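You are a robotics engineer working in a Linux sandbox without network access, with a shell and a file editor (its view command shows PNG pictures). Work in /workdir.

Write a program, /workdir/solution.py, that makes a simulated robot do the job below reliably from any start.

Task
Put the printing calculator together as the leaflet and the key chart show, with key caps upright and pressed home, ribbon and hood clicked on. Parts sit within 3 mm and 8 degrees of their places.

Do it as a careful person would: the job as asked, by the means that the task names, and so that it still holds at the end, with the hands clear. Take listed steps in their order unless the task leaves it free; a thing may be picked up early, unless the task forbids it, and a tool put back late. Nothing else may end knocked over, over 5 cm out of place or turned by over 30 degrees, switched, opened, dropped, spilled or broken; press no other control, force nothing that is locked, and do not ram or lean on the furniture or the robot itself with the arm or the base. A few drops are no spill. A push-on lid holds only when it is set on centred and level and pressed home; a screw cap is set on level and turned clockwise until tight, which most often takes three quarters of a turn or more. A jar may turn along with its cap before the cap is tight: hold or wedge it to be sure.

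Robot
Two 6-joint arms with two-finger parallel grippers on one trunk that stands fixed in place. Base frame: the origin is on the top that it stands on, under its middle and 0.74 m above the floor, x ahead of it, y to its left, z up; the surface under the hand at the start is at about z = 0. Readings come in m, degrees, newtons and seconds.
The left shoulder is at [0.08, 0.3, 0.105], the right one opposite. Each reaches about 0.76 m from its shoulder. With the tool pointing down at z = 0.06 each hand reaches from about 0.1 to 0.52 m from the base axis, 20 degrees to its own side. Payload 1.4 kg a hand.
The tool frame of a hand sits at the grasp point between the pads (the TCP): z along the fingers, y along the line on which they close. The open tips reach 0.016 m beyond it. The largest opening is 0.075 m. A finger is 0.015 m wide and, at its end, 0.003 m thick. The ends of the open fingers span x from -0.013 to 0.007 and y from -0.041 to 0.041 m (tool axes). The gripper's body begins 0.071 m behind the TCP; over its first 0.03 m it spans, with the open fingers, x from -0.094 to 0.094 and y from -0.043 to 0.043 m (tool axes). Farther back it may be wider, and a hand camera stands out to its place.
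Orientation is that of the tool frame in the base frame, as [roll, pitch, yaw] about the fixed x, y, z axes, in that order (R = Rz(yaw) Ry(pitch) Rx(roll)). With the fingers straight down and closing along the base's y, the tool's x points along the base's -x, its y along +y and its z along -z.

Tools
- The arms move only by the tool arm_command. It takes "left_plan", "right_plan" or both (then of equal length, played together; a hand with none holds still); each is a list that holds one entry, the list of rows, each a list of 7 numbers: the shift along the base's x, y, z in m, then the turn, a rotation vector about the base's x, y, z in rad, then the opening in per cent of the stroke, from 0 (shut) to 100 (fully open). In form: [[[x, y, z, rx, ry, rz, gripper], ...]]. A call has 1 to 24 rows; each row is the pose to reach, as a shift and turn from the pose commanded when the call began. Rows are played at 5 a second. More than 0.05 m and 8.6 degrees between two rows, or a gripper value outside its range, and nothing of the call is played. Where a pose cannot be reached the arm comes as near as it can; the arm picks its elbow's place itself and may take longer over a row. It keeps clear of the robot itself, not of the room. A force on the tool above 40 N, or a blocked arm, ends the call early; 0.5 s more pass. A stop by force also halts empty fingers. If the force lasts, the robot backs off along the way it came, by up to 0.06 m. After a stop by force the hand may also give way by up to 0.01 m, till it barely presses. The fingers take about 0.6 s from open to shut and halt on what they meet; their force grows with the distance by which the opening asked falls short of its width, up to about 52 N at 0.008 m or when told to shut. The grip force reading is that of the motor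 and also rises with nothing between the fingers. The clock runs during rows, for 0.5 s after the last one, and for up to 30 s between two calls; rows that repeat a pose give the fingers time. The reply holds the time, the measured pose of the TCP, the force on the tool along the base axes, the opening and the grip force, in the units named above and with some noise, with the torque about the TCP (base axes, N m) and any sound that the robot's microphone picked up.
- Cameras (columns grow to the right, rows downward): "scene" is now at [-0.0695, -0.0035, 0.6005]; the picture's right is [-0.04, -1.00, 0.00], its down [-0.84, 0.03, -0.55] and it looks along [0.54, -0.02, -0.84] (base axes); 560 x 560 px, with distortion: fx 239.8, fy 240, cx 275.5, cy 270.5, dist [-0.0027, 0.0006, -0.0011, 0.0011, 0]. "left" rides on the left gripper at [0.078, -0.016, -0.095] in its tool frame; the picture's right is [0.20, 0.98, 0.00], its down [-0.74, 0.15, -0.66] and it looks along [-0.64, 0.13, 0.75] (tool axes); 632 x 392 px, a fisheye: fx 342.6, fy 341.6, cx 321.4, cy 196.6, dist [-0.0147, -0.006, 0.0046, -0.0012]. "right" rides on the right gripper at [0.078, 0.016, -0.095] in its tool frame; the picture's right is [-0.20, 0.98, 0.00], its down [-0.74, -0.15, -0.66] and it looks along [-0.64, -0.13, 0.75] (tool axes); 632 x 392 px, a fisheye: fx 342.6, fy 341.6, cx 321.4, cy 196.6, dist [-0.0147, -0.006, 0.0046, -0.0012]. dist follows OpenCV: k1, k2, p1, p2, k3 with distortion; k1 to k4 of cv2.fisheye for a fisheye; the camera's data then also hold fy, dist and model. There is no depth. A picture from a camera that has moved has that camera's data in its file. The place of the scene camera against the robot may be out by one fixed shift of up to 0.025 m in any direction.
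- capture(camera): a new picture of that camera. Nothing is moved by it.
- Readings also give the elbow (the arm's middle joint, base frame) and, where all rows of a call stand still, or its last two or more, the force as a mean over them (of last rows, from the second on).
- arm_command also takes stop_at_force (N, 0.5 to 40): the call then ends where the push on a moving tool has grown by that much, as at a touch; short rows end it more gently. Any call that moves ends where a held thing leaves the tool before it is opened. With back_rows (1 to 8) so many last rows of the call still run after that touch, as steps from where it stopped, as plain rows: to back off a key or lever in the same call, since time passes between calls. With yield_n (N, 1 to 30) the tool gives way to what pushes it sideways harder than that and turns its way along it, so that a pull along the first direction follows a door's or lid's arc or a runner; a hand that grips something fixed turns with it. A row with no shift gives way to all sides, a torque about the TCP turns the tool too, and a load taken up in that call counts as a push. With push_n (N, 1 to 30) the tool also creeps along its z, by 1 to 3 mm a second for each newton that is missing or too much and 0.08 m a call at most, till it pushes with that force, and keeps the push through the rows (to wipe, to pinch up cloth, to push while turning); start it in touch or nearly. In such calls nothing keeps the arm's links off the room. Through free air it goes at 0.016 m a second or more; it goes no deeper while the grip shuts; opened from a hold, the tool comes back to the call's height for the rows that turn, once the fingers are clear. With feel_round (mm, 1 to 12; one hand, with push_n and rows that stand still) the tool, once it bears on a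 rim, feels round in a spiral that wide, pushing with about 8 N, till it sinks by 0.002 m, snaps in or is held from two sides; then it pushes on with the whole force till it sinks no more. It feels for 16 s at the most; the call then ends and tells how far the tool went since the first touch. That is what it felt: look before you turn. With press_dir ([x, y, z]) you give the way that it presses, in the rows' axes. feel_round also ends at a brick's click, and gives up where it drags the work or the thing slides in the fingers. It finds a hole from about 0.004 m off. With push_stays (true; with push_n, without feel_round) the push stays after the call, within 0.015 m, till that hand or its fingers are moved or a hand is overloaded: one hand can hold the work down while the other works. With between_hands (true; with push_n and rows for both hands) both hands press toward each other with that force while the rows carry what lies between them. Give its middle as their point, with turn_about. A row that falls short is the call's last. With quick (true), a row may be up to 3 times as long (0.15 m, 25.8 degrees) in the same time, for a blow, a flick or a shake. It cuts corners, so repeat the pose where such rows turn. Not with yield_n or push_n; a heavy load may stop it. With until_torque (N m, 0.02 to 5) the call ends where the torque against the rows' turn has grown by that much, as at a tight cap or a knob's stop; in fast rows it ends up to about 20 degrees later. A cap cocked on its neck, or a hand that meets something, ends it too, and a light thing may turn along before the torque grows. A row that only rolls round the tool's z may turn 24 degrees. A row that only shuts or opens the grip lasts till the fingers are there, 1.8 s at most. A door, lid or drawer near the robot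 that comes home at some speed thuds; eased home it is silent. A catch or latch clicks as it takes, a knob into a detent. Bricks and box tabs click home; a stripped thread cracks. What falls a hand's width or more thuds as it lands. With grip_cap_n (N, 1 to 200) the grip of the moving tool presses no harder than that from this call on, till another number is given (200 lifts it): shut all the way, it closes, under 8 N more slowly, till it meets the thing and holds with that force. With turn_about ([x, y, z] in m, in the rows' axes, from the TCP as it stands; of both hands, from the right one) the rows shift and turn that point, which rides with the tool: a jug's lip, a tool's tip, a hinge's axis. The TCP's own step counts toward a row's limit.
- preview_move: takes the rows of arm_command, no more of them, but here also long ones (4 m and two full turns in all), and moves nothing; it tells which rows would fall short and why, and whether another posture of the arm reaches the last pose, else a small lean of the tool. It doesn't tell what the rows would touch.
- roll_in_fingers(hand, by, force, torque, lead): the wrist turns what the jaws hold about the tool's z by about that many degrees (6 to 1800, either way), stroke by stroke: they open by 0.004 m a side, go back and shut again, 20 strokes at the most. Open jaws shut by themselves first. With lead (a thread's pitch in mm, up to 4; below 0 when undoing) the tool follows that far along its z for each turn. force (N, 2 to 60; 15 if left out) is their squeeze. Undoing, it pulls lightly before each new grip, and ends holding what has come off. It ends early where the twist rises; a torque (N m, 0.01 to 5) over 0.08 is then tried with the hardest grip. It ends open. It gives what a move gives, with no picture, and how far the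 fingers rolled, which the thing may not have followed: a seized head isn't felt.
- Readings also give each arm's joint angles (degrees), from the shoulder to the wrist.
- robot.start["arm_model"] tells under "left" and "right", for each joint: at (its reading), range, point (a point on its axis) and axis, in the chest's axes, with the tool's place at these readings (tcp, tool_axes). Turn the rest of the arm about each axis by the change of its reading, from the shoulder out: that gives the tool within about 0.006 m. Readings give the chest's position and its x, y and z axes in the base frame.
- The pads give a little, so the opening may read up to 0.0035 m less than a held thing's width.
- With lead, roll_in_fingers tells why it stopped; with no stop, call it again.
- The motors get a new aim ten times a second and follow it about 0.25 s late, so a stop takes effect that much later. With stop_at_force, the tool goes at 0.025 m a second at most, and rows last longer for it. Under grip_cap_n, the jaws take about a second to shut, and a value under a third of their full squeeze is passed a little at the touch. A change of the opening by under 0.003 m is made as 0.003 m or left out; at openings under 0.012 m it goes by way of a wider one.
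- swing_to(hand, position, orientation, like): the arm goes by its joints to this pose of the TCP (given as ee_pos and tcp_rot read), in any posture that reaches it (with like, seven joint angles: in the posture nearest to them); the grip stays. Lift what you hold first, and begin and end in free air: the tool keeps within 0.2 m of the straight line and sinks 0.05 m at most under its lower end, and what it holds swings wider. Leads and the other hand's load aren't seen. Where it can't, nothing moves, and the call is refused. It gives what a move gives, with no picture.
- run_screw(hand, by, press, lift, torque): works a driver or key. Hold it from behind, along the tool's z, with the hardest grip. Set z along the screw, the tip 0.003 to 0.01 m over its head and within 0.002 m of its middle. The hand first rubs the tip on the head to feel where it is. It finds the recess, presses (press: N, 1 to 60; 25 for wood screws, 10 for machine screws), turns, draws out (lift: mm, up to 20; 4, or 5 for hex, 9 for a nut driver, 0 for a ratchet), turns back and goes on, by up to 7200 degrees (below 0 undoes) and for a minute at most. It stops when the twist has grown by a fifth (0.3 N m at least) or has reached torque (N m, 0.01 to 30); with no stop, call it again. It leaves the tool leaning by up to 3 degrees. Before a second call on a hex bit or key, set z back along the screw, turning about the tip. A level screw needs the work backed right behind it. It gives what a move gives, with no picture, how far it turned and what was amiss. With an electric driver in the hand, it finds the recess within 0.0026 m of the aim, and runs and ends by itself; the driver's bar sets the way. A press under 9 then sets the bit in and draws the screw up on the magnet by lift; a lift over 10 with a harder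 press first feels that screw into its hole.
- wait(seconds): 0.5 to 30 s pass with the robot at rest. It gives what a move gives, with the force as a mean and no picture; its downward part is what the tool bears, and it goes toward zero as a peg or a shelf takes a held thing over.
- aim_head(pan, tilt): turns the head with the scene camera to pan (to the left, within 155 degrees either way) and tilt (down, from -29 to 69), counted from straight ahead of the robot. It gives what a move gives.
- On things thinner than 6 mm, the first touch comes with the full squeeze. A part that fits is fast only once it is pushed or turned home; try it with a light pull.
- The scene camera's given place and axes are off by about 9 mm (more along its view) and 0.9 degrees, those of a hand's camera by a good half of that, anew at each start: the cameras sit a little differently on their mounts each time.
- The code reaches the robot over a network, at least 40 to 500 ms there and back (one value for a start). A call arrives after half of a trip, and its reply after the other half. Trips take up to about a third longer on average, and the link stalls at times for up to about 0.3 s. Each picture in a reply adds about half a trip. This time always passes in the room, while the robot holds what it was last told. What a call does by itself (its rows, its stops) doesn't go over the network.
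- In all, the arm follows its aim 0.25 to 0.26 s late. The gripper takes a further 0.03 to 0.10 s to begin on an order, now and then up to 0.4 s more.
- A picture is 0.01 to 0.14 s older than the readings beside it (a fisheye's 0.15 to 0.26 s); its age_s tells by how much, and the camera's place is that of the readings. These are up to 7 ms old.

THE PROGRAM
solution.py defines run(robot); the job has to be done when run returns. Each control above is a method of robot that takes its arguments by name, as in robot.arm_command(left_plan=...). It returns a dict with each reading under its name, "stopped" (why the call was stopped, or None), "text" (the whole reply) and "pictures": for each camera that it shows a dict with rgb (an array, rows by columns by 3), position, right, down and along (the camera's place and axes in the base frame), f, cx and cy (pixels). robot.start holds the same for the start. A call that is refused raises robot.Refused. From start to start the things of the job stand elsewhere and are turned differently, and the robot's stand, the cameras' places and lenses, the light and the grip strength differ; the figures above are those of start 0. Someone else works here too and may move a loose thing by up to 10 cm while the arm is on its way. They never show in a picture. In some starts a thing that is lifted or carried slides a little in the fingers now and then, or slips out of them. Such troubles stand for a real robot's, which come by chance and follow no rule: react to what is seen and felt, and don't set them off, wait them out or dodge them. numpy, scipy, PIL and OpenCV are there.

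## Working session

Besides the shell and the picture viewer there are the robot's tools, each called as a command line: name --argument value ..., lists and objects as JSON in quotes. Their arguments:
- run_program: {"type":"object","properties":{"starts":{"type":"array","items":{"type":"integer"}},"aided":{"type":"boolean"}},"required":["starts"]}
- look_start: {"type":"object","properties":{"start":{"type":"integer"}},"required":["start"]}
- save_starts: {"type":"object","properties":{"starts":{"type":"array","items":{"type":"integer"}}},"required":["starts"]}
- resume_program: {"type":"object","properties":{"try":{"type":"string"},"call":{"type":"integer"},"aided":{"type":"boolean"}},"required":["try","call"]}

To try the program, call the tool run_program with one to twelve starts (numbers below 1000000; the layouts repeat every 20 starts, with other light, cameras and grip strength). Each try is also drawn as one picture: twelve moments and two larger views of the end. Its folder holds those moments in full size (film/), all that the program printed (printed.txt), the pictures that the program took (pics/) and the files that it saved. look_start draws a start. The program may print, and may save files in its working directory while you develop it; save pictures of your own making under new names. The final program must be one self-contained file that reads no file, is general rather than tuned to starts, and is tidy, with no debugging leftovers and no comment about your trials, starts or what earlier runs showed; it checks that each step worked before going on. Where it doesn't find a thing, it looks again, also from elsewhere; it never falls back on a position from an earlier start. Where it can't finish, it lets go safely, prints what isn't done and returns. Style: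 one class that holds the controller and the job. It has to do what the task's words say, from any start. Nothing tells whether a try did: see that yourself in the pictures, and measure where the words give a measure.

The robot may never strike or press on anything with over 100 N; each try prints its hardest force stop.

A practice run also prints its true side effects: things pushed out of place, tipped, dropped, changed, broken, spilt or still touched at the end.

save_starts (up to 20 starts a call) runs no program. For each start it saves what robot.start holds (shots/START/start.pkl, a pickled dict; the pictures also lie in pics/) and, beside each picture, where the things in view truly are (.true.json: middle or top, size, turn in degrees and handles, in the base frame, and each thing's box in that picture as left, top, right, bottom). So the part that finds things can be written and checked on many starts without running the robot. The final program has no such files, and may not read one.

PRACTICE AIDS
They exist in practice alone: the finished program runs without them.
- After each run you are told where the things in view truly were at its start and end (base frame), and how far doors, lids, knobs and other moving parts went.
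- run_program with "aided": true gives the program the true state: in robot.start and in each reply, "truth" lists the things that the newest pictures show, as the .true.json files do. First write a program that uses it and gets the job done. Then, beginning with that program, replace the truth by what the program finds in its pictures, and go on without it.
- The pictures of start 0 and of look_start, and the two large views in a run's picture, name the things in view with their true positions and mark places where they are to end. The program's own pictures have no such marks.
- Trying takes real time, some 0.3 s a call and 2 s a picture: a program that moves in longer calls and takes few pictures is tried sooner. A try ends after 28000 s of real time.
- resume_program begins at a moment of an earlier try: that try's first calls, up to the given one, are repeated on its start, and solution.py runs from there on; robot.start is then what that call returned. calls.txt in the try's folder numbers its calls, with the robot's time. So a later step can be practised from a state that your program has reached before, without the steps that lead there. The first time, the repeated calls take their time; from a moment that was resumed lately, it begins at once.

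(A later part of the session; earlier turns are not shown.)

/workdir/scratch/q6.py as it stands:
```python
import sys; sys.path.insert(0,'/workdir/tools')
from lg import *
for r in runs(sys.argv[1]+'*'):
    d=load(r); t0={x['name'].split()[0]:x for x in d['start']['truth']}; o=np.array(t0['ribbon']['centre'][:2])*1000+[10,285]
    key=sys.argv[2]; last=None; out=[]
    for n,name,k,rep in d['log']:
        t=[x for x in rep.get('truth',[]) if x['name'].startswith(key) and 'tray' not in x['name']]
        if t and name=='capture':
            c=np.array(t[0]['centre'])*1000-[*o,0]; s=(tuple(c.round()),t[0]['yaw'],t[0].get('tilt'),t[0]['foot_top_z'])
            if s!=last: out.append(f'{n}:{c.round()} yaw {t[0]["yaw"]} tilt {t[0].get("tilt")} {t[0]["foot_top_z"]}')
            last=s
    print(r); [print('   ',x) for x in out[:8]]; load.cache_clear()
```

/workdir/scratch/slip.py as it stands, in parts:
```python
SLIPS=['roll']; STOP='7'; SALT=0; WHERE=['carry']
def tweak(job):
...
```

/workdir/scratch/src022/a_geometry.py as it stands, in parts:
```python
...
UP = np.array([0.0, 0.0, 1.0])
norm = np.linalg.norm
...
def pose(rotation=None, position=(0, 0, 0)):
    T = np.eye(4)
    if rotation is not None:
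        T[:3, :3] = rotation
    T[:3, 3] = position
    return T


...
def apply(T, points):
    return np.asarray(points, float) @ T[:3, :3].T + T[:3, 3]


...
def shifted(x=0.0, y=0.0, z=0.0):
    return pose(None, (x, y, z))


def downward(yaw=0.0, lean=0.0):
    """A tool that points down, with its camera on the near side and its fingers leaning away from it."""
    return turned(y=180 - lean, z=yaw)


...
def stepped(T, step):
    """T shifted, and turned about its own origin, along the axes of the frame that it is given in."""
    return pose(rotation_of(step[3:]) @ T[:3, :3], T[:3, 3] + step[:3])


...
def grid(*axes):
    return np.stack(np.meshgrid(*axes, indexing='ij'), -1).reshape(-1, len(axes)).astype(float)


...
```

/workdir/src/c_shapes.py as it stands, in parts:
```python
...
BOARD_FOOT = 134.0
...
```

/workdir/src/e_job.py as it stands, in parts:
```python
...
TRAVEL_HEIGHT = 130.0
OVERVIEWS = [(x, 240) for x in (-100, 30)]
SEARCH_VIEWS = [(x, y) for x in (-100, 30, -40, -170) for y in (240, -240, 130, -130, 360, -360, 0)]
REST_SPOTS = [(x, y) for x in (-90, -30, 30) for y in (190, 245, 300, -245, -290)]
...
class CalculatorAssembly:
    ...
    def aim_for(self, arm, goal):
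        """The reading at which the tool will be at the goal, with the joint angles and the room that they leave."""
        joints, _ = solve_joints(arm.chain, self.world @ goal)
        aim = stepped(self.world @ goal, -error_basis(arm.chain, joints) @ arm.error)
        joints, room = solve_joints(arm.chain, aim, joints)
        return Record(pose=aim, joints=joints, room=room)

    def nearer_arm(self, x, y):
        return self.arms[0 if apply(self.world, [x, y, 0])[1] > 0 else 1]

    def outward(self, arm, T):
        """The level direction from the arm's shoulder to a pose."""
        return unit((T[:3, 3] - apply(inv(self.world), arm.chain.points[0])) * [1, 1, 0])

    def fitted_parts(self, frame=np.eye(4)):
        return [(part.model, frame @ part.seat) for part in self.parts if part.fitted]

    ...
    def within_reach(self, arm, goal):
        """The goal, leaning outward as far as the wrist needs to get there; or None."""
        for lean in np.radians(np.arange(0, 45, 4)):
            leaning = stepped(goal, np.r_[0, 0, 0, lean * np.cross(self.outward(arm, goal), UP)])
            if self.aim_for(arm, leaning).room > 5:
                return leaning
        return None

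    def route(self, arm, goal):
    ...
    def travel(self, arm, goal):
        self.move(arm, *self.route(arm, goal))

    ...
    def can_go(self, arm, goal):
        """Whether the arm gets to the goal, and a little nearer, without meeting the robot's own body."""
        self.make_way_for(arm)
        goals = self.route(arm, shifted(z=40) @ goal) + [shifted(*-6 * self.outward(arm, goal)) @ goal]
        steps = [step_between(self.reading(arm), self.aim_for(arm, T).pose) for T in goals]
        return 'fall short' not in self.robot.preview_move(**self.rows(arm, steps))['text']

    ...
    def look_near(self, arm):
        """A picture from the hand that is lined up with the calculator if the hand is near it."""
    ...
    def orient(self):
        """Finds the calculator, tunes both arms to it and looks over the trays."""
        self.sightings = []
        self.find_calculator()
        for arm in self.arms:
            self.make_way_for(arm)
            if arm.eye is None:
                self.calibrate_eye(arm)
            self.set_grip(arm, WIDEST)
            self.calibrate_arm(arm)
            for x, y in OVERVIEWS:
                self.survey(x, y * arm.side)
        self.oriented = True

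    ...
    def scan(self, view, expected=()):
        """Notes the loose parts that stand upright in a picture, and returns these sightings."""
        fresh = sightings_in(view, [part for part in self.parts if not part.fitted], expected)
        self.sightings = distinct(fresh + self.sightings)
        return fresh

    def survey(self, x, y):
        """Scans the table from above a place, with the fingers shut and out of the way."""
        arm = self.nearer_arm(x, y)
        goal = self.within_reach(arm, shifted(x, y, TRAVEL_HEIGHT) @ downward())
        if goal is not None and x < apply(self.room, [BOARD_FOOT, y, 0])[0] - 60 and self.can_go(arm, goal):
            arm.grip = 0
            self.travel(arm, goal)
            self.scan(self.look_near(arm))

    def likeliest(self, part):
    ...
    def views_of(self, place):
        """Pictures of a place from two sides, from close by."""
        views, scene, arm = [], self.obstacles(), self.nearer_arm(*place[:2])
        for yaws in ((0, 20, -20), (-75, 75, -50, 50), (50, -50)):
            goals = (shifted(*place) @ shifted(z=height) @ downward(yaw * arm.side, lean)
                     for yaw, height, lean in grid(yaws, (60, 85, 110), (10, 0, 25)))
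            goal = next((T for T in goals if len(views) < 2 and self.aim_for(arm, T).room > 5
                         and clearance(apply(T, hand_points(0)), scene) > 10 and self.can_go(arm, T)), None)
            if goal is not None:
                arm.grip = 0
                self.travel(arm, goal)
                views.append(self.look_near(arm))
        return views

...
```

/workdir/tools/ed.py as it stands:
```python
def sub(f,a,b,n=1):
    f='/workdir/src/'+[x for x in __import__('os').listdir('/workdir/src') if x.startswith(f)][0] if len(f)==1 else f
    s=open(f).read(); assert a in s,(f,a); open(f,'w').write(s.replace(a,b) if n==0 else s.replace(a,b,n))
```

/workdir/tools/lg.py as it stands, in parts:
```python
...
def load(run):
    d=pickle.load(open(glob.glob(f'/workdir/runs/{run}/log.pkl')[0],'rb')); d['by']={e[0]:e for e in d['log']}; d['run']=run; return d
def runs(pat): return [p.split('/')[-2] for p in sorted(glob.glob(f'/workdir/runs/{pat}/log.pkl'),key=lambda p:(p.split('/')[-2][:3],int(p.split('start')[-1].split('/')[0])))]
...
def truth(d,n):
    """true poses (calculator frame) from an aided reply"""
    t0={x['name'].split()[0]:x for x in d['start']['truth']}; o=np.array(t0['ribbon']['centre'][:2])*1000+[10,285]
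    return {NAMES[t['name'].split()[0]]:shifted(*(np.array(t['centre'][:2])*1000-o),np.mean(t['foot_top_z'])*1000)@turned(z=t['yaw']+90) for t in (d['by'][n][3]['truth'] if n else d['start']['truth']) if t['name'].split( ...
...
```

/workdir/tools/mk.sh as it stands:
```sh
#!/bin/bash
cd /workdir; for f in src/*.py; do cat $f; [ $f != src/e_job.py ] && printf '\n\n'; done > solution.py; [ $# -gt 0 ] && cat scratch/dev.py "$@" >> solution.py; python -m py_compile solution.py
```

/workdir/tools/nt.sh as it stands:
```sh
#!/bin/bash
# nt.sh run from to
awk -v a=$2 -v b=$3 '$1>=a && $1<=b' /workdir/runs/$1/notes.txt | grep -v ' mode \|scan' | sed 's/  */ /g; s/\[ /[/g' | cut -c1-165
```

run_program --starts '[0,1,2,3,4,5]' --aided true

```text
start 0: the program ran to its end; ended at 349 s after 148 calls; force stops 0; side effects: none; picture: runs/024_start0/film.png
truly, at the start (base frame, m): paper roll middle [0.34, -0.185, 0.028], turned -90.0 degrees; zero key cap middle [0.226, 0.244, 0.011], turned -98.0 degrees; one key cap middle [0.344, 0.244, 0.011], turned -91.0 degrees; two key cap middle [0.255, -0.17, 0.011], turned 6.0 degrees; three key cap middle [0.404, 0.184, 0.011], turned -94.0 degrees; four key cap middle [0.284, 0.244, 0.011], turned -177.0 degrees; five key cap middle [0.404, 0.304, 0.011], turned -97.0 degrees; six key cap middle [0.255, -0.29, 0.011], turned -90.0 degrees; seven key cap middle [0.344, 0.184, 0.011], turned 7.0 degrees; eight key cap middle [0.255, -0.23, 0.011], turned -93.0 degrees; nine key cap middle [0.344, 0.304, 0.011], turned -176.0 degrees; total key cap middle [0.284, 0.184, 0.011], turned -96.0 degrees; plus key cap middle [0.404, 0.244, 0.011], turned -89.0 degrees; minus key cap middle [0.284, 0.304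, 0.011], turned 8.0 degrees; ribbon cassette middle [0.34, -0.285, 0.012], turned -90.0 degrees; printer hood middle [0.423, -0.23, 0.016], turned -90.0 degrees
truly, at the end (base frame, m): paper roll middle [0.457, 0.0, 0.078], turned -90.0 degrees; zero key cap middle [0.226, 0.244, 0.011], turned -98.0 degrees; one key cap middle [0.344, 0.244, 0.011], turned -91.0 degrees; two key cap middle [0.255, -0.17, 0.011], turned 6.0 degrees; three key cap middle [0.404, 0.184, 0.011], turned -94.0 degrees; four key cap middle [0.284, 0.244, 0.011], turned -177.0 degrees; five key cap middle [0.404, 0.304, 0.011], turned -97.0 degrees; six key cap middle [0.255, -0.29, 0.011], turned -90.0 degrees; seven key cap middle [0.344, 0.184, 0.011], turned 7.0 degrees; eight key cap middle [0.255, -0.23, 0.011], turned -93.0 degrees; nine key cap middle [0.344, 0.304, 0.011], turned -176.0 degrees; total key cap middle [0.284, 0.184, 0.011], turned -96.0 degrees; plus key cap middle [0.404, 0.244, 0.011], turned -89.0 degrees; minus key cap middle [0.284, 0.304, 0.011], turned 8.0 degrees; printer hood middle [0.389, 0.0, 0.062], turned -90.0 degrees; printing calculator middle [0.35, 0.0, 0.045], turned -90.0 degrees
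setback: roll has slipped out of the fingers
FAILED KeyboardInterrupt()
calls 148 pictures 40 cpu 140 clock 348.9

start 1: the program ran to its end; ended at 355 s after 152 calls; force stops 0; side effects: none; picture: runs/024_start1/film.png
truly, at the start (base frame, m): paper roll middle [0.34, -0.235, 0.028], turned -90.0 degrees; zero key cap middle [0.242, 0.18, 0.011], turned -98.0 degrees; one key cap middle [0.36, 0.18, 0.011], turned -91.0 degrees; two key cap middle [0.255, -0.22, 0.011], turned 6.0 degrees; three key cap middle [0.42, 0.12, 0.011], turned -94.0 degrees; four key cap middle [0.3, 0.18, 0.011], turned -177.0 degrees; five key cap middle [0.42, 0.24, 0.011], turned -97.0 degrees; six key cap middle [0.255, -0.34, 0.011], turned -90.0 degrees; seven key cap middle [0.36, 0.12, 0.011], turned 7.0 degrees; eight key cap middle [0.255, -0.28, 0.011], turned -93.0 degrees; nine key cap middle [0.36, 0.24, 0.011], turned -176.0 degrees; total key cap middle [0.3, 0.12, 0.011], turned -96.0 degrees; plus key cap middle [0.42, 0.18, 0.011], turned -89.0 degrees; minus key cap middle [0.3, 0.24, 0.011], turned 8.0 degrees; ribbon cassette middle [0.34, -0.335, 0.012], turned -90.0 degrees; printer hood middle [0.423, -0.28, 0.016], turned -90.0 degrees
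truly, at the end (base frame, m): paper roll middle [0.457, -0.05, 0.078], turned -90.0 degrees; zero key cap middle [0.242, 0.18, 0.011], turned -98.0 degrees; one key cap middle [0.36, 0.18, 0.011], turned -91.0 degrees; two key cap middle [0.255, -0.22, 0.011], turned 6.0 degrees; three key cap middle [0.42, 0.12, 0.011], turned -94.0 degrees; four key cap middle [0.3, 0.18, 0.011], turned -177.0 degrees; five key cap middle [0.42, 0.24, 0.011], turned -97.0 degrees; six key cap middle [0.255, -0.34, 0.011], turned -90.0 degrees; seven key cap middle [0.36, 0.12, 0.011], turned 7.0 degrees; eight key cap middle [0.255, -0.28, 0.011], turned -93.0 degrees; nine key cap middle [0.36, 0.24, 0.011], turned -176.0 degrees; total key cap middle [0.3, 0.12, 0.011], turned -96.0 degrees; plus key cap middle [0.42, 0.18, 0.011], turned -89.0 degrees; minus key cap middle [0.3, 0.24, 0.011], turned 8.0 degrees; printer hood middle [0.389, -0.05, 0.062], turned -90.0 degrees; printing calculator middle [0.35, -0.05, 0.045], turned -90.0 degrees
setback: roll has slipped out of the fingers
FAILED KeyboardInterrupt()
calls 152 pictures 42 cpu 120 clock 354.3

start 2: the program ran to its end; ended at 359 s after 155 calls; force stops 0; side effects: none; picture: runs/024_start2/film.png
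truly, at the start (base frame, m): paper roll middle [0.29, -0.185, 0.028], turned -90.0 degrees; zero key cap middle [0.178, 0.229, 0.011], turned -100.0 degrees; one key cap middle [0.296, 0.225, 0.011], turned -93.0 degrees; two key cap middle [0.205, -0.17, 0.011], turned 6.0 degrees; three key cap middle [0.354, 0.163, 0.011], turned -96.0 degrees; four key cap middle [0.236, 0.227, 0.011], turned -179.0 degrees; five key cap middle [0.357, 0.283, 0.011], turned -99.0 degrees; six key cap middle [0.205, -0.29, 0.011], turned -90.0 degrees; seven key cap middle [0.294, 0.165, 0.011], turned 5.0 degrees; eight key cap middle [0.205, -0.23, 0.011], turned -93.0 degrees; nine key cap middle [0.297, 0.285, 0.011], turned -178.0 degrees; total key cap middle [0.234, 0.167, 0.011], turned -98.0 degrees; plus key cap middle [0.355, 0.223, 0.011], turned -91.0 degrees; minus key cap middle [0.237, 0.287, 0.011], turned 6.0 degrees; ribbon cassette middle [0.29, -0.285, 0.012], turned -90.0 degrees; printer hood middle [0.373, -0.23, 0.016], turned -90.0 degrees
truly, at the end (base frame, m): paper roll middle [0.408, -0.001, 0.078], turned 90.0 degrees; zero key cap middle [0.177, 0.229, 0.011], turned -101.0 degrees; one key cap middle [0.296, 0.225, 0.011], turned -93.0 degrees; two key cap middle [0.205, -0.17, 0.011], turned 6.0 degrees; three key cap middle [0.354, 0.163, 0.011], turned -96.0 degrees; four key cap middle [0.236, 0.227, 0.011], turned -179.0 degrees; six key cap middle [0.205, -0.29, 0.011], turned -90.0 degrees; seven key cap middle [0.294, 0.165, 0.011], turned 5.0 degrees; eight key cap middle [0.205, -0.23, 0.011], turned -93.0 degrees; nine key cap middle [0.297, 0.285, 0.011], turned -178.0 degrees; total key cap middle [0.236, 0.167, 0.011],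 turned -94.0 degrees; plus key cap middle [0.356, 0.223, 0.011], turned -91.0 degrees; minus key cap middle [0.238, 0.287, 0.011], turned 6.0 degrees; printer hood middle [0.339, 0.0, 0.062], turned -90.0 degrees; printing calculator middle [0.3, 0.0, 0.045], turned -90.0 degrees; hood tray middle [0.29, -0.23, 0.006], turned -90.0 degrees
setback: roll has slipped out of the fingers
FAILED KeyboardInterrupt()
calls 155 pictures 43 cpu 109 clock 358.8

start 3: the program ran to its end; ended at 399 s after 178 calls; force stops 0; side effects: none; picture: runs/024_start3/film.png
truly, at the start (base frame, m): paper roll middle [0.34, -0.085, 0.028], turned -90.0 degrees; zero key cap middle [0.224, 0.333, 0.011], turned -98.0 degrees; one key cap middle [0.342, 0.334, 0.011], turned -91.0 degrees; two key cap middle [0.255, -0.07, 0.011], turned 6.0 degrees; three key cap middle [0.402, 0.274, 0.011], turned -94.0 degrees; four key cap middle [0.282, 0.333, 0.011], turned -177.0 degrees; five key cap middle [0.401, 0.394, 0.011], turned -97.0 degrees; six key cap middle [0.255, -0.19, 0.011], turned -90.0 degrees; seven key cap middle [0.342, 0.274, 0.011], turned 7.0 degrees; eight key cap middle [0.255, -0.13, 0.011], turned -93.0 degrees; nine key cap middle [0.341, 0.394, 0.011], turned -176.0 degrees; total key cap middle [0.282, 0.273, 0.011], turned -96.0 degrees; plus key cap middle [0.402, 0.334, 0.011], turned -89.0 degrees; minus key cap middle [0.281, 0.393, 0.011], turned 8.0 degrees; ribbon cassette middle [0.34, -0.185, 0.012], turned -90.0 degrees; printer hood middle [0.423, -0.13, 0.016], turned -90.0 degrees
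truly, at the end (base frame, m): paper roll middle [0.457, 0.1, 0.078], turned -90.0 degrees; zero key cap middle [0.224, 0.333, 0.011], turned -98.0 degrees; one key cap middle [0.342, 0.334, 0.011], turned -91.0 degrees; two key cap middle [0.255, -0.07, 0.011], turned 6.0 degrees; three key cap middle [0.402, 0.274, 0.011], turned -94.0 degrees; four key cap middle [0.282, 0.333, 0.011], turned -177.0 degrees; five key cap middle [0.401, 0.394, 0.011], turned -97.0 degrees; six key cap middle [0.255, -0.19, 0.011], turned -90.0 degrees; seven key cap middle [0.342, 0.274, 0.011], turned 7.0 degrees; eight key cap middle [0.255, -0.13, 0.011], turned -93.0 degrees; nine key cap middle [0.341, 0.394, 0.011], turned -176.0 degrees; total key cap middle [0.282, 0.273, 0.011], turned -96.0 degrees; plus key cap middle [0.402, 0.334, 0.011], turned -89.0 degrees; printer hood middle [0.389, 0.1, 0.062], turned -90.0 degrees; printing calculator middle [0.35, 0.1, 0.045], turned -90.0 degrees; key chart middle [0.58, -0.12, 0.133], turned -90.0 degrees
setback: roll has slipped out of the fingers
FAILED KeyboardInterrupt()
calls 178 pictures 50 cpu 148 clock 399.4

start 4: the program ran to its end; ended at 463 s after 180 calls; force stops 0; side effects: none; picture: runs/024_start4/film.png
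truly, at the start (base frame, m): paper roll middle [0.34, -0.185, 0.028], turned -90.0 degrees; zero key cap middle [0.235, 0.236, 0.011], turned -95.0 degrees; one key cap middle [0.352, 0.241, 0.011], turned -88.0 degrees; two key cap middle [0.255, -0.17, 0.011], turned 6.0 degrees; three key cap middle [0.415, 0.184, 0.011], turned -91.0 degrees; four key cap middle [0.293, 0.238, 0.011], turned -174.0 degrees; five key cap middle [0.409, 0.304, 0.011], turned -94.0 degrees; six key cap middle [0.255, -0.29, 0.011], turned -90.0 degrees; seven key cap middle [0.355, 0.181, 0.011], turned 10.0 degrees; eight key cap middle [0.255, -0.23, 0.011], turned -93.0 degrees; nine key cap middle [0.35, 0.301, 0.011], turned -173.0 degrees; total key cap middle [0.295, 0.178, 0.011], turned -93.0 degrees; plus key cap middle [0.412, 0.244, 0.011], turned -86.0 degrees; minus key cap middle [0.29, 0.298, 0.011], turned 11.0 degrees; ribbon cassette middle [0.34, -0.285, 0.012], turned -90.0 degrees; printer hood middle [0.423, -0.23, 0.016], turned -90.0 degrees
truly, at the end (base frame, m): paper roll middle [0.455, -0.005, 0.094], turned -76.0 degrees; zero key cap middle [0.235, 0.236, 0.011], turned -95.0 degrees; one key cap middle [0.352, 0.241, 0.011], turned -88.0 degrees; two key cap middle [0.255, -0.17, 0.011], turned 6.0 degrees; three key cap middle [0.415, 0.184, 0.011], turned -91.0 degrees; four key cap middle [0.293, 0.238, 0.011], turned -174.0 degrees; five key cap middle [0.409, 0.304, 0.011], turned -94.0 degrees; six key cap middle [0.255, -0.29, 0.011], turned -90.0 degrees; seven key cap middle [0.355, 0.181, 0.011], turned 10.0 degrees; eight key cap middle [0.255, -0.23, 0.011], turned -93.0 degrees; nine key cap middle [0.35, 0.301, 0.011], turned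 -173.0 degrees; total key cap middle [0.295, 0.178, 0.011], turned -93.0 degrees; plus key cap middle [0.412, 0.244, 0.011], turned -86.0 degrees; minus key cap middle [0.29, 0.298, 0.011], turned 11.0 degrees; printer hood middle [0.389, 0.0, 0.062], turned -90.0 degrees; key tray middle [0.332, 0.24, 0.006], turned -87.0 degrees
setback: roll has slipped out of the fingers
setback: roll is not to be found within reach
FAILED KeyboardInterrupt()
calls 180 pictures 46 cpu 172 clock 462.2

start 5: the program ran to its end; ended at 313 s after 139 calls; force stops 0; side effects: none; picture: runs/024_start5/film.png
truly, at the start (base frame, m): paper roll middle [0.34, -0.185, 0.028], turned -90.0 degrees; zero key cap middle [0.238, 0.243, 0.011], turned -99.0 degrees; one key cap middle [0.356, 0.241, 0.011], turned -92.0 degrees; two key cap middle [0.255, -0.17, 0.011], turned 6.0 degrees; three key cap middle [0.416, 0.181, 0.011], turned -95.0 degrees; four key cap middle [0.296, 0.242, 0.011], turned -178.0 degrees; five key cap middle [0.417, 0.301, 0.011], turned -98.0 degrees; six key cap middle [0.255, -0.29, 0.011], turned -90.0 degrees; seven key cap middle [0.356, 0.181, 0.011], turned 6.0 degrees; eight key cap middle [0.255, -0.23, 0.011], turned -93.0 degrees; nine key cap middle [0.357, 0.301, 0.011], turned -177.0 degrees; total key cap middle [0.296, 0.182, 0.011], turned -97.0 degrees; plus key cap middle [0.416, 0.241, 0.011], turned -90.0 degrees; minus key cap middle [0.297, 0.302, 0.011], turned 7.0 degrees; ribbon cassette middle [0.34, -0.285, 0.012], turned -90.0 degrees; printer hood middle [0.423, -0.23, 0.016], turned -90.0 degrees
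truly, at the end (base frame, m): paper roll middle [0.457, -0.001, 0.078], turned -90.0 degrees; zero key cap middle [0.238, 0.243, 0.011], turned -99.0 degrees; one key cap middle [0.356, 0.241, 0.011], turned -92.0 degrees; two key cap middle [0.255, -0.17, 0.011], turned 6.0 degrees; three key cap middle [0.416, 0.181, 0.011], turned -95.0 degrees; four key cap middle [0.296, 0.242, 0.011], turned -178.0 degrees; five key cap middle [0.417, 0.301, 0.011], turned -98.0 degrees; six key cap middle [0.255, -0.29, 0.011], turned -90.0 degrees; seven key cap middle [0.356, 0.181, 0.011], turned 6.0 degrees; eight key cap middle [0.255, -0.23, 0.011], turned -93.0 degrees; nine key cap middle [0.357, 0.301, 0.011], turned -177.0 degrees; total key cap middle [0.296, 0.182, 0.011], turned -97.0 degrees; plus key cap middle [0.416, 0.241, 0.011], turned -90.0 degrees; minus key cap middle [0.297, 0.302, 0.011], turned 7.0 degrees; printer hood middle [0.389, 0.0, 0.062], turned -90.0 degrees; printing calculator middle [0.35, 0.0, 0.045], turned -90.0 degrees
setback: roll has slipped out of the fingers
FAILED KeyboardInterrupt()
calls 139 pictures 38 cpu 109 clock 312.4
```

```bash
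cd /workdir; for s in 0 1 2 3 4 5; do echo "-- $s"; awk '/TWEAK/{f=1} f' runs/024_start$s/notes.txt | grep -v 'mode\|scan\| off ' | sed 's/  */ /g; s/\[ /[/g' | cut -c1-200 | head -14; done; python scratch/q6.py 024 paper | cut -c1-60 | awk '/start/{k=0} k++<4'
```

```text
-- 0
86 TWEAK slip roll carry 0.61
88 !! set_on roll has slipped out of the fingers
90 suspects [([120.0, -112.0, 26.0], [67.0, -103.0, 82.0], 7), ([89.0, -31.0, 114.0], [89.0, -31.0, 122.0], 2)]
96 tumbled 0.82 0.96 0 [107.08 -106.44 31.36] [-0.56 -11.16 -89.72]
98 == move roll r-0/-12 spare 24 merit 15 [107.08 -106.44 31.36] [-0.56 -11.16 -89.72] tool -90/-1 -> -0/36 at [40.54 -245. 27.99] left 0
106 picked q 0.63 0.63 [0.42 0.46 0.1 ] 56.7
111 set down [40.54 -245. 27.99]
113 suspects [([40.0, -253.0, 25.0], [34.0, -250.0, 33.0], 2), ([41.0, -245.0, 26.0], [41.0, -245.0, 34.0], 2)]
119 tumbled 0.62 0.88 1 [39.81 -243.02 28.74] [0.05 0.04 0.66]
121 == plan roll r90/30 spare 24 merit 37 [39.64 -243.76 28.75] [0. 0. 0.1]
125 == plan roll r90/20 spare 24 merit 36 [-103.03 -228.65 28. ] [0. 0. -0.12]
129 == plan roll r90/30 spare 24 merit 35 [39.72 -244.71 28.01] [0. 0. 0.83]
136 picked q 0.85 0.85 [1.37 -0.65 -0.24] 47.4
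144 pressed True
-- 1
92 TWEAK slip roll carry 0.74
94 !! set_on roll has slipped out of the fingers
96 suspects [([108.0, 0.0, 75.0], [75.0, 3.0, 107.0], 5), ([109.0, 1.0, 76.0], [109.0, 1.0, 122.0], 5)]
103 tumbled 0.83 0.97 0 [87.2 -3.68 86.61] [-28.81 -3.21 -28.14]
105 == move roll r90/48 spare 10 merit -11 [87.2 -3.68 86.61] [-28.81 -3.21 -28.14] tool 62/19 -> 90/36 at [30. -244.99 33.3 ] left 8
116 picked q 0.91 0.91 [-0.25 -0.73 -0.06] 47.5
121 set down [30. -244.99 33.3 ]
123 suspects [([32.0, -264.0, 24.0], [25.0, -259.0, 33.0], 2), ([30.0, -245.0, 26.0], [30.0, -245.0, 34.0], 2)]
129 tumbled 0.71 0.97 1 [33.55 -249.41 27.72] [0.09 0.04 -0.15]
131 == plan roll r90/30 spare 24 merit 37 [33.49 -248.89 28.4 ] [0. 0. 0.64]
140 picked q 0.74 0.74 [-1.72 -1.13 0.01] 47.5
148 pressed True
152 sits roll True [-0.45 -0.13 0.46 0.24 -0.12 0.28] q 0.57 0.57 reg 0.66 326
152 Traceback (most recent call last):
-- 2
88 TWEAK slip roll carry 0.82
89 # arm_command None ['right hand out of reach, approached as far as the arm can: row 1 (row 1: joint 4 at its end (1 is at the shoulder); short by 0.011 m and 0.0 degrees)']
90 !! set_on roll has slipped out of the fingers
92 suspects [([98.0, 7.0, 107.0], [91.0, 7.0, 114.0], 2), ([109.0, 0.0, 76.0], [109.0, 0.0, 122.0], 5)]
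99 tumbled 0.30 0.44 0 [99.03 3.21 106.59] [-20.09 2.7 15.41]
107 tumbled 0.77 0.91 0 [109.25 -3.98 93.67] [-46.28 10.31 -11.11]
109 == move roll l-90/-12 spare 24 merit 13 [109.25 -3.98 93.67] [-46.28 10.31 -11.11] tool -92/33 -> 90/-12 at [-90. 190. 27.99] left 0
118 picked q 0.50 0.50 [-1.97 -1.98 0.15] 47.5
124 set down [-90. 190. 27.99]
126 suspects [([-88.0, 190.0, 24.0], [-92.0, 187.0, 33.0], 2), ([-90.0, 190.0, 26.0], [-90.0, 190.0, 34.0], 2)]
132 tumbled 0.77 1.03 1 [-91.25 184.16 29.09] [-0.13 0.04 -0.53]
134 == plan roll l-90/10 spare 24 merit 38 [-90.64 184.72 28.69] [0. 0. -0.58]
141 picked q 0.84 0.84 [0.81 -0.24 -0.27] 47.7
151 pressed True
-- 3
89 TWEAK slip roll carry 0.27
91 !! set_on roll has slipped out of the fingers
93 suspects [([20.0, 24.0, 99.0], [13.0, 22.0, 106.0], 2), ([44.0, -151.0, 25.0], [38.0, -150.0, 32.0], 2), ([39.0, -109.0, 26.0], [39.0, -109.0, 84.0], 6)]
99 tumbled 0.34 0.48 0 [12.94 19.39 96.65] [0.74 1.58 0.57]
101 == plan roll l-90/10 spare 16 merit 27 [109.24 -184.67 29.04] [0. 0. -0.27]
110 tumbled 0.86 1.00 0 [31.63 -148.17 32.93] [8.15 -0.34 11.69]
112 == move roll r90/0 spare 24 merit 22 [31.63 -148.17 32.93] [8.15 -0.34 11.69] tool 102/8 -> 90/0 at [30. -245. 28.] left 0
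121 picked q 0.81 0.81 [-0.1 -1.3 -0.09] 47.6
126 set down [30. -245. 28.]
128 suspects [([36.0, -247.0, 24.0], [30.0, -245.0, 32.0], 2), ([20.0, 24.0, 99.0], [13.0, 22.0, 106.0], 2), ([30.0, -245.0, 26.0], [30.0, -245.0, 34.0], 2)]
134 tumbled 0.72 0.98 1 [31.73 -242.36 29.71] [0.23 0.12 0.42]
136 == plan roll r90/30 spare 24 merit 35 [31.84 -242.12 29.25] [0. 0. 0.37]
145 tumbled 0.40 0.54 0 [10.09 6.85 98.25] [40.43 -6.24 47.41]
152 tumbled 0.72 0.98 1 [31.99 -242.53 29.38] [-0.07 0.07 0.34]
-- 4
90 TWEAK slip roll carry 0.9
91 # arm_command None ['right hand out of reach, approached as far as the arm can: row 1 (row 1: joint 4 at its end (1 is at the shoulder); short by 0.016 m and 0.0 degrees)']
92 !! set_on roll has slipped out of the fingers
94 suspects [([125.0, 7.0, 74.0], [76.0, 5.0, 121.0], 6), ([107.0, -3.0, 76.0], [107.0, -3.0, 116.0], 4)]
180 !! approach roll is not to be found within reach
180 Traceback (most recent call last):
 File "solution.py", line 1592, in body
 try: tweak(job); job.assemble()
 ~~~~~~~~~~~~^^
 File "solution.py", line 1507, in assemble
 self.attempt(self.work)
 ~~~~~~~~~~~~^^^^^^^^^^^
 File "solution.py", line 1466, in attempt
 step(*arguments)
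-- 5
86 TWEAK slip roll carry 0.43
88 !! set_on roll has slipped out of the fingers
90 suspects [([45.0, -129.0, 24.0], [38.0, -127.0, 33.0], 2), ([60.0, -80.0, 98.0], [60.0, -80.0, 106.0], 2)]
96 tumbled 0.87 1.01 0 [33.25 -123.22 36.83] [-0.46 2.51 -0.02]
98 == move roll r90/0 spare 24 merit 22 [33.25 -123.22 36.83] [-0.46 2.51 -0.02] tool 90/-0 -> 90/0 at [30. -245. 28.] left 0
105 picked q 0.86 0.86 [-0.84 0.89 -0.17] 47.7
110 set down [30. -245. 28.]
112 suspects [([31.0, -250.0, 25.0], [25.0, -247.0, 32.0], 2), ([30.0, -245.0, 26.0], [30.0, -245.0, 34.0], 2)]
118 tumbled 0.74 1.00 1 [30.14 -243.13 28.51] [0.3 0.09 0.58]
120 == plan roll r90/20 spare 24 merit 36 [29.45 -244.13 27.97] [0. 0. 1.03]
127 picked q 0.88 0.88 [0.48 0.8 0.37] 47.7
135 pressed True
139 sits roll True [0.08 -1.29 0.32 0.54 0.41 0.2 ] q 0.77 0.77 reg 0.67 225
139 Traceback (most recent call last):
024_start0
    4:[ -10. -185.   28.] yaw -90.0 tilt 0 [0.004, 0.052]
    90:[ 108. -106.   31.] yaw 180.0 tilt 103 [0.002, 0.059]
    113:[  41. -242.   28.] yaw -89.0 tilt 60 [-0.005, 0.061
024_start1
    4:[ -10. -185.   28.] yaw -90.0 tilt 0 [0.004, 0.052]
    96:[86. -3. 87.] yaw -121.0 tilt 30 [0.045, 0.13]
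    123:[  32. -246.   28.] yaw -90.0 tilt 15 [-0.001, 0.057
024_start2
    4:[ -10. -185.   28.] yaw -90.0 tilt 0 [0.004, 0.052]
    92:[108.  -4.  95.] yaw -90.0 tilt 47 [0.045, 0.144]
    126:[-95. 183.  28.] yaw 90.0 tilt 15 [-0.001, 0.057]
024_start3
    4:[ -10. -185.   28.] yaw -90.0 tilt 0 [0.004, 0.052]
    93:[  29. -147.   32.] yaw -79.0 tilt 29 [-0.006, 0.07]
    128:[  27. -241.   28.] yaw -90.0 tilt 30 [-0.005, 0.061
024_start4
    4:[ -10. -185.   28.] yaw -90.0 tilt 0 [0.004, 0.052]
    94:[105.  -5.  94.] yaw -76.0 tilt 51 [0.043, 0.145]
024_start5
    4:[ -10. -185.   28.] yaw -90.0 tilt 0 [0.004, 0.052]
    90:[  32. -122.   35.] yaw -90.0 tilt 0 [0.011, 0.059]
    112:[  28. -242.   28.] yaw -90.0 tilt 0 [0.004, 0.052]
```

```bash
cd /workdir && grep -n "scan" runs/024_start2/notes.txt | head -8 | cut -c1-200; cat > scratch/q10.py <<'E'
import sys; sys.path.insert(0,'/workdir/tools')
from lg import *
out={}
for r in runs('019*')+runs('022*')+runs('023*')+runs('024*'):
    d=load(r)
    for m in d['views']:
        t=None
        for s in m.get('fresh',[]):
            if s.shape in('roll','hood','ribbon'):
                t=t or truth(d,m['n']); T=t.get(s.shape); dist=norm(T[:2,3]-s.pose[:2,3]) if T is not None else 99
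                out.setdefault((s.shape,dist<8,norm(apply(m['frame'],s.pose[:3,3]))<210),[]).append(s.best)
    load.cache_clear()
for k in sorted(out): print(k,len(out[k]),np.percentile(out[k],[0,5,25,50,75,95,100]))
E
python scratch/q10.py; tools/nt.sh 024_start3 134 180 | cut -c1-120;  grep "^1[2-4][0-9] scan" runs/024_start[03]/notes.txt
```

```text
2:15 scan +:0.96 7:0.93 1:0.92 9:0.91 5:0.90 3:0.83
3:26 scan roll:0.90 8:0.88 2:0.80
4:29 scan ribbon:0.84 hood:0.76 roll:0.56
6:33 scan ribbon:0.84
16:54 scan hood:0.91 8:0.83 2:0.83
27:81 scan roll:0.86 2:0.87
35:107 scan 
36:107 scan 
('hood', np.False_, np.False_) 1 [0.59 0.59 0.59 0.59 0.59 0.59 0.59]
('hood', np.True_, np.False_) 22 [0.75 0.76 0.81 0.86 0.87 0.87 0.89]
('hood', np.True_, np.True_) 23 [0.79 0.85 0.88 0.91 0.93 0.94 0.94]
('ribbon', np.True_, np.False_) 23 [0.75 0.76 0.81 0.83 0.84 0.86 0.86]
('ribbon', np.True_, np.True_) 23 [0.76 0.77 0.79 0.81 0.82 0.84 0.84]
('roll', np.False_, np.False_) 21 [0.56 0.56 0.58 0.63 0.68 0.79 0.8 ]
('roll', np.False_, np.True_) 4 [0.57 0.57 0.59 0.6  0.64 0.73 0.75]
('roll', np.True_, np.False_) 36 [0.6  0.65 0.82 0.87 0.9  0.91 0.92]
('roll', np.True_, np.True_) 70 [0.55 0.58 0.69 0.74 0.8  0.95 1.  ]
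134 tumbled 0.72 0.98 1 [31.73 -242.36 29.71] [0.23 0.12 0.42]
136 == plan roll r90/30 spare 24 merit 35 [31.84 -242.12 29.25] [0. 0. 0.37]
145 tumbled 0.40 0.54 0 [10.09 6.85 98.25] [40.43 -6.24 47.41]
152 tumbled 0.72 0.98 1 [31.99 -242.53 29.38] [-0.07 0.07 0.34]
155 == plan roll l-90/30 spare 24 merit 35 [32.04 -242.48 29.26] [0. 0. 0.19]
166 picked q 0.85 0.85 [-1.45 -2.05 -0.08] 47.6
168 off [-0.28 -0.56 44.46 0.32 3.14 0.16] inhand [0.96 0.04 -0.54 0.12] q 0.85 0.85 reg 0.79 301 F [0.6, -0.6, -1.5]
170 off [-0.27 1.23 41.03 0.15 0.9 -0.11] inhand [0.99 0.07 -0.5 -0.03] q 0.86 0.86 reg 0.82 320 F [-1.6, -0.2, -2.4]
172 off [-0.2 0.74 27.03 0.09 0.05 0.13] inhand [0.96 0.04 -0.48 0.03] q 0.89 0.89 reg 0.80 329 F [0.7, 0.2, -0.7]
174 off [0.57 1.35 -1.13 -0.02 -0.12 0.25] inhand [0.98 0.05 -0.45 -0.02] q 0.73 0.73 reg 0.67 151 F [1.6, -0.6, 0.7]
174 pressed True
178 sits roll True [0.45 0.6 0.54 -0.2 -0.01 -0.11] q 0.81 0.81 reg 0.68 314
178 Traceback (most recent call last):
runs/024_start0/notes.txt:123 scan 8:0.83 2:0.79 roll:0.55
runs/024_start0/notes.txt:127 scan 8:0.89 2:0.88
runs/024_start0/notes.txt:131 scan 8:0.82 roll:0.74 2:0.77
runs/024_start3/notes.txt:134 scan roll:0.70
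runs/024_start3/notes.txt:134 scan 8:0.81 2:0.83 roll:0.75
runs/024_start3/notes.txt:138 scan 8:0.84 2:0.81
```

```bash
cd /workdir && python - <<'E'
import sys; sys.path.insert(0,'/workdir/tools')
from lg import *
d=load('024_start2')
for n,name,k,r in d['log'][:30]:
    if name=='preview_move': print(n,r['text'][:300])
E
python tools/sv.py 024_start3 138,99 024_start0 119,123 024_start2 29,15
```

```text
12 left hand would fall short: row 4 (row 4: joint 4 at its end (1 is at the shoulder); short by 0.002 m and 3.0 degrees; another posture of the arm reaches the last pose)
13 every row is in reach
24 every row is in reach
27 every row is in reach
30 every row is in reach
```

View /workdir/scratch/o.png

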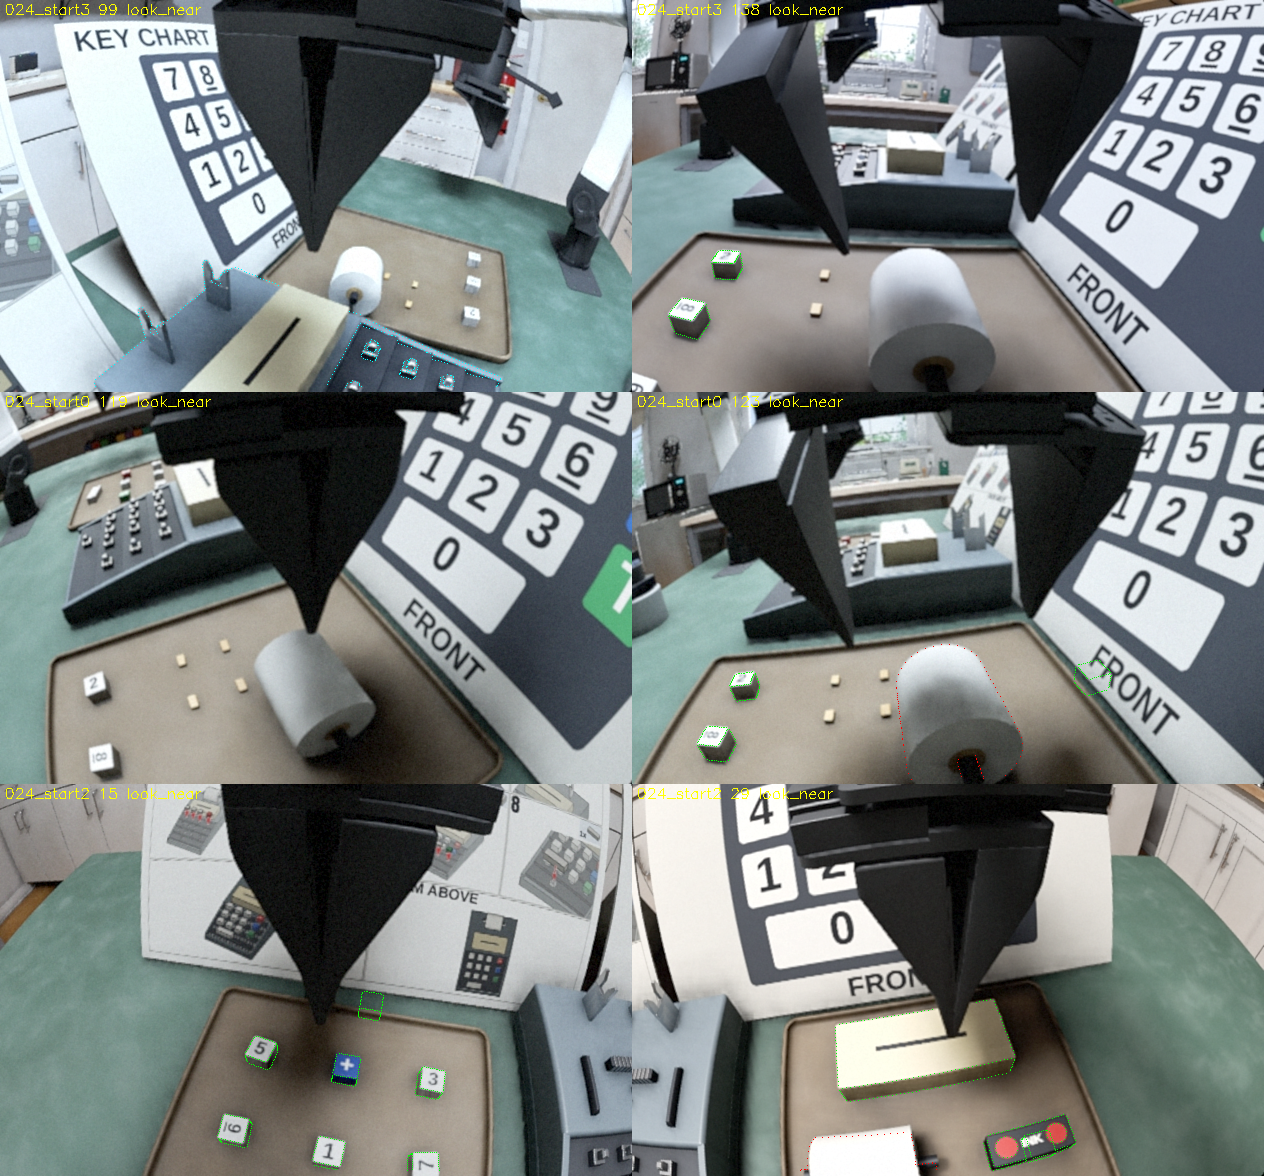

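```bash
cd /workdir && python - <<'E'
import sys,re; sys.path.insert(0,'tools')
from ed import sub
sub('e','OVERVIEWS = [(x, 240) for x in (-100, 30)]\n','')
sub('e','''            for x, y in OVERVIEWS:
                self.survey(x, y * arm.side)
''','''            for x in (-100, -85, -70, -55):
                if self.survey(x, 240 * arm.side):
                    break
            self.survey(30, 240 * arm.side)
''')
sub('e','''        """Scans the table from above a place, with the fingers shut and out of the way."""
        arm = self.nearer_arm(x, y)
        goal = self.within_reach(arm, shifted(x, y, TRAVEL_HEIGHT) @ downward())
        if goal is not None and x < apply(self.room, [BOARD_FOOT, y, 0])[0] - 60 and self.can_go(arm, goal):
            arm.grip = 0
            self.travel(arm, goal)
            self.scan(self.look_near(arm))
''','''        """Scans the table from above a place, with the fingers shut and out of the way, if a hand gets there."""
        arm = self.nearer_arm(x, y)
        goal = self.within_reach(arm, shifted(x, y, TRAVEL_HEIGHT) @ downward())
        if goal is None or x > apply(self.room, [BOARD_FOOT, y, 0])[0] - 60 or not self.can_go(arm, goal):
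            return False
        arm.grip = 0
        self.travel(arm, goal)
        self.scan(self.look_near(arm))
        return True
''')
sub('e','''        for lean in np.radians(np.arange(0, 45, 4)):
            leaning = stepped(goal, np.r_[0, 0, 0, lean * np.cross(self.outward(arm, goal), UP)])
            if self.aim_for(arm, leaning).room > 5:
                return leaning
        return None
''','''        goals = (self.leaning(arm, goal, lean) for lean in range(0, 45, 4))
        return next((T for T in goals if self.aim_for(arm, T).room > 5), None)
''')
sub('e','''    def fitted_parts(self''','''    def leaning(self, arm, T, degrees):
        """T turned so that what pointed down points that much away from the arm's shoulder."""
        return stepped(T, np.r_[0, 0, 0, np.radians(degrees) * np.cross(self.outward(arm, T), UP)])

    def fitted_parts(self''')
sub('e','''            goals = (shifted(*place) @ shifted(z=height) @ downward(yaw * arm.side, lean)
                     for yaw, height, lean in grid(yaws, (60, 85, 110), (10, 0, 25)))
''','''            goals = (self.leaning(arm, shifted(*place), lean) @ shifted(z=height) @ downward(yaw * arm.side, 10)
                     for lean, yaw, height in grid((0, -10, 12, 24, 36), yaws, (60, 85, 110)))
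''')
sub('scratch/slip.py',"SLIPS=['roll']; STOP='7'; SALT=0; WHERE=['carry']","SLIPS=['ribbon','hood']; STOP='roll'; SALT=1; WHERE=['carry','carry','carry','creep']")
E
tools/mk.sh scratch/e7.py scratch/slip.py; cat > tools/sl.sh <<'E'
#!/bin/bash
# sl.sh RUN [n]: what happened after injected slips
cd /workdir; for f in $(ls -d runs/$1_* | sort -t t -k3 -n); do echo "-- $f"; awk '/TWEAK/{f=1} /Traceback/{exit} f' $f/notes.txt | grep -v 'mode\|scan\| off \|felt\|pressed\|set down\|has slipped\|snap' | sed 's/  */ /g; s/\[ /[/g; s/\.0\([],]\)/\1/g; s/spare.. [0-9]* merit//; s/ spare [0-9]* merit//; s/\(sits [^ ]* [A-Za-z]*\).*/\1/' | cut -c1-150 | head -${2:-20}; done
E
chmod +x tools/sl.sh
```

```text
(no output)
```

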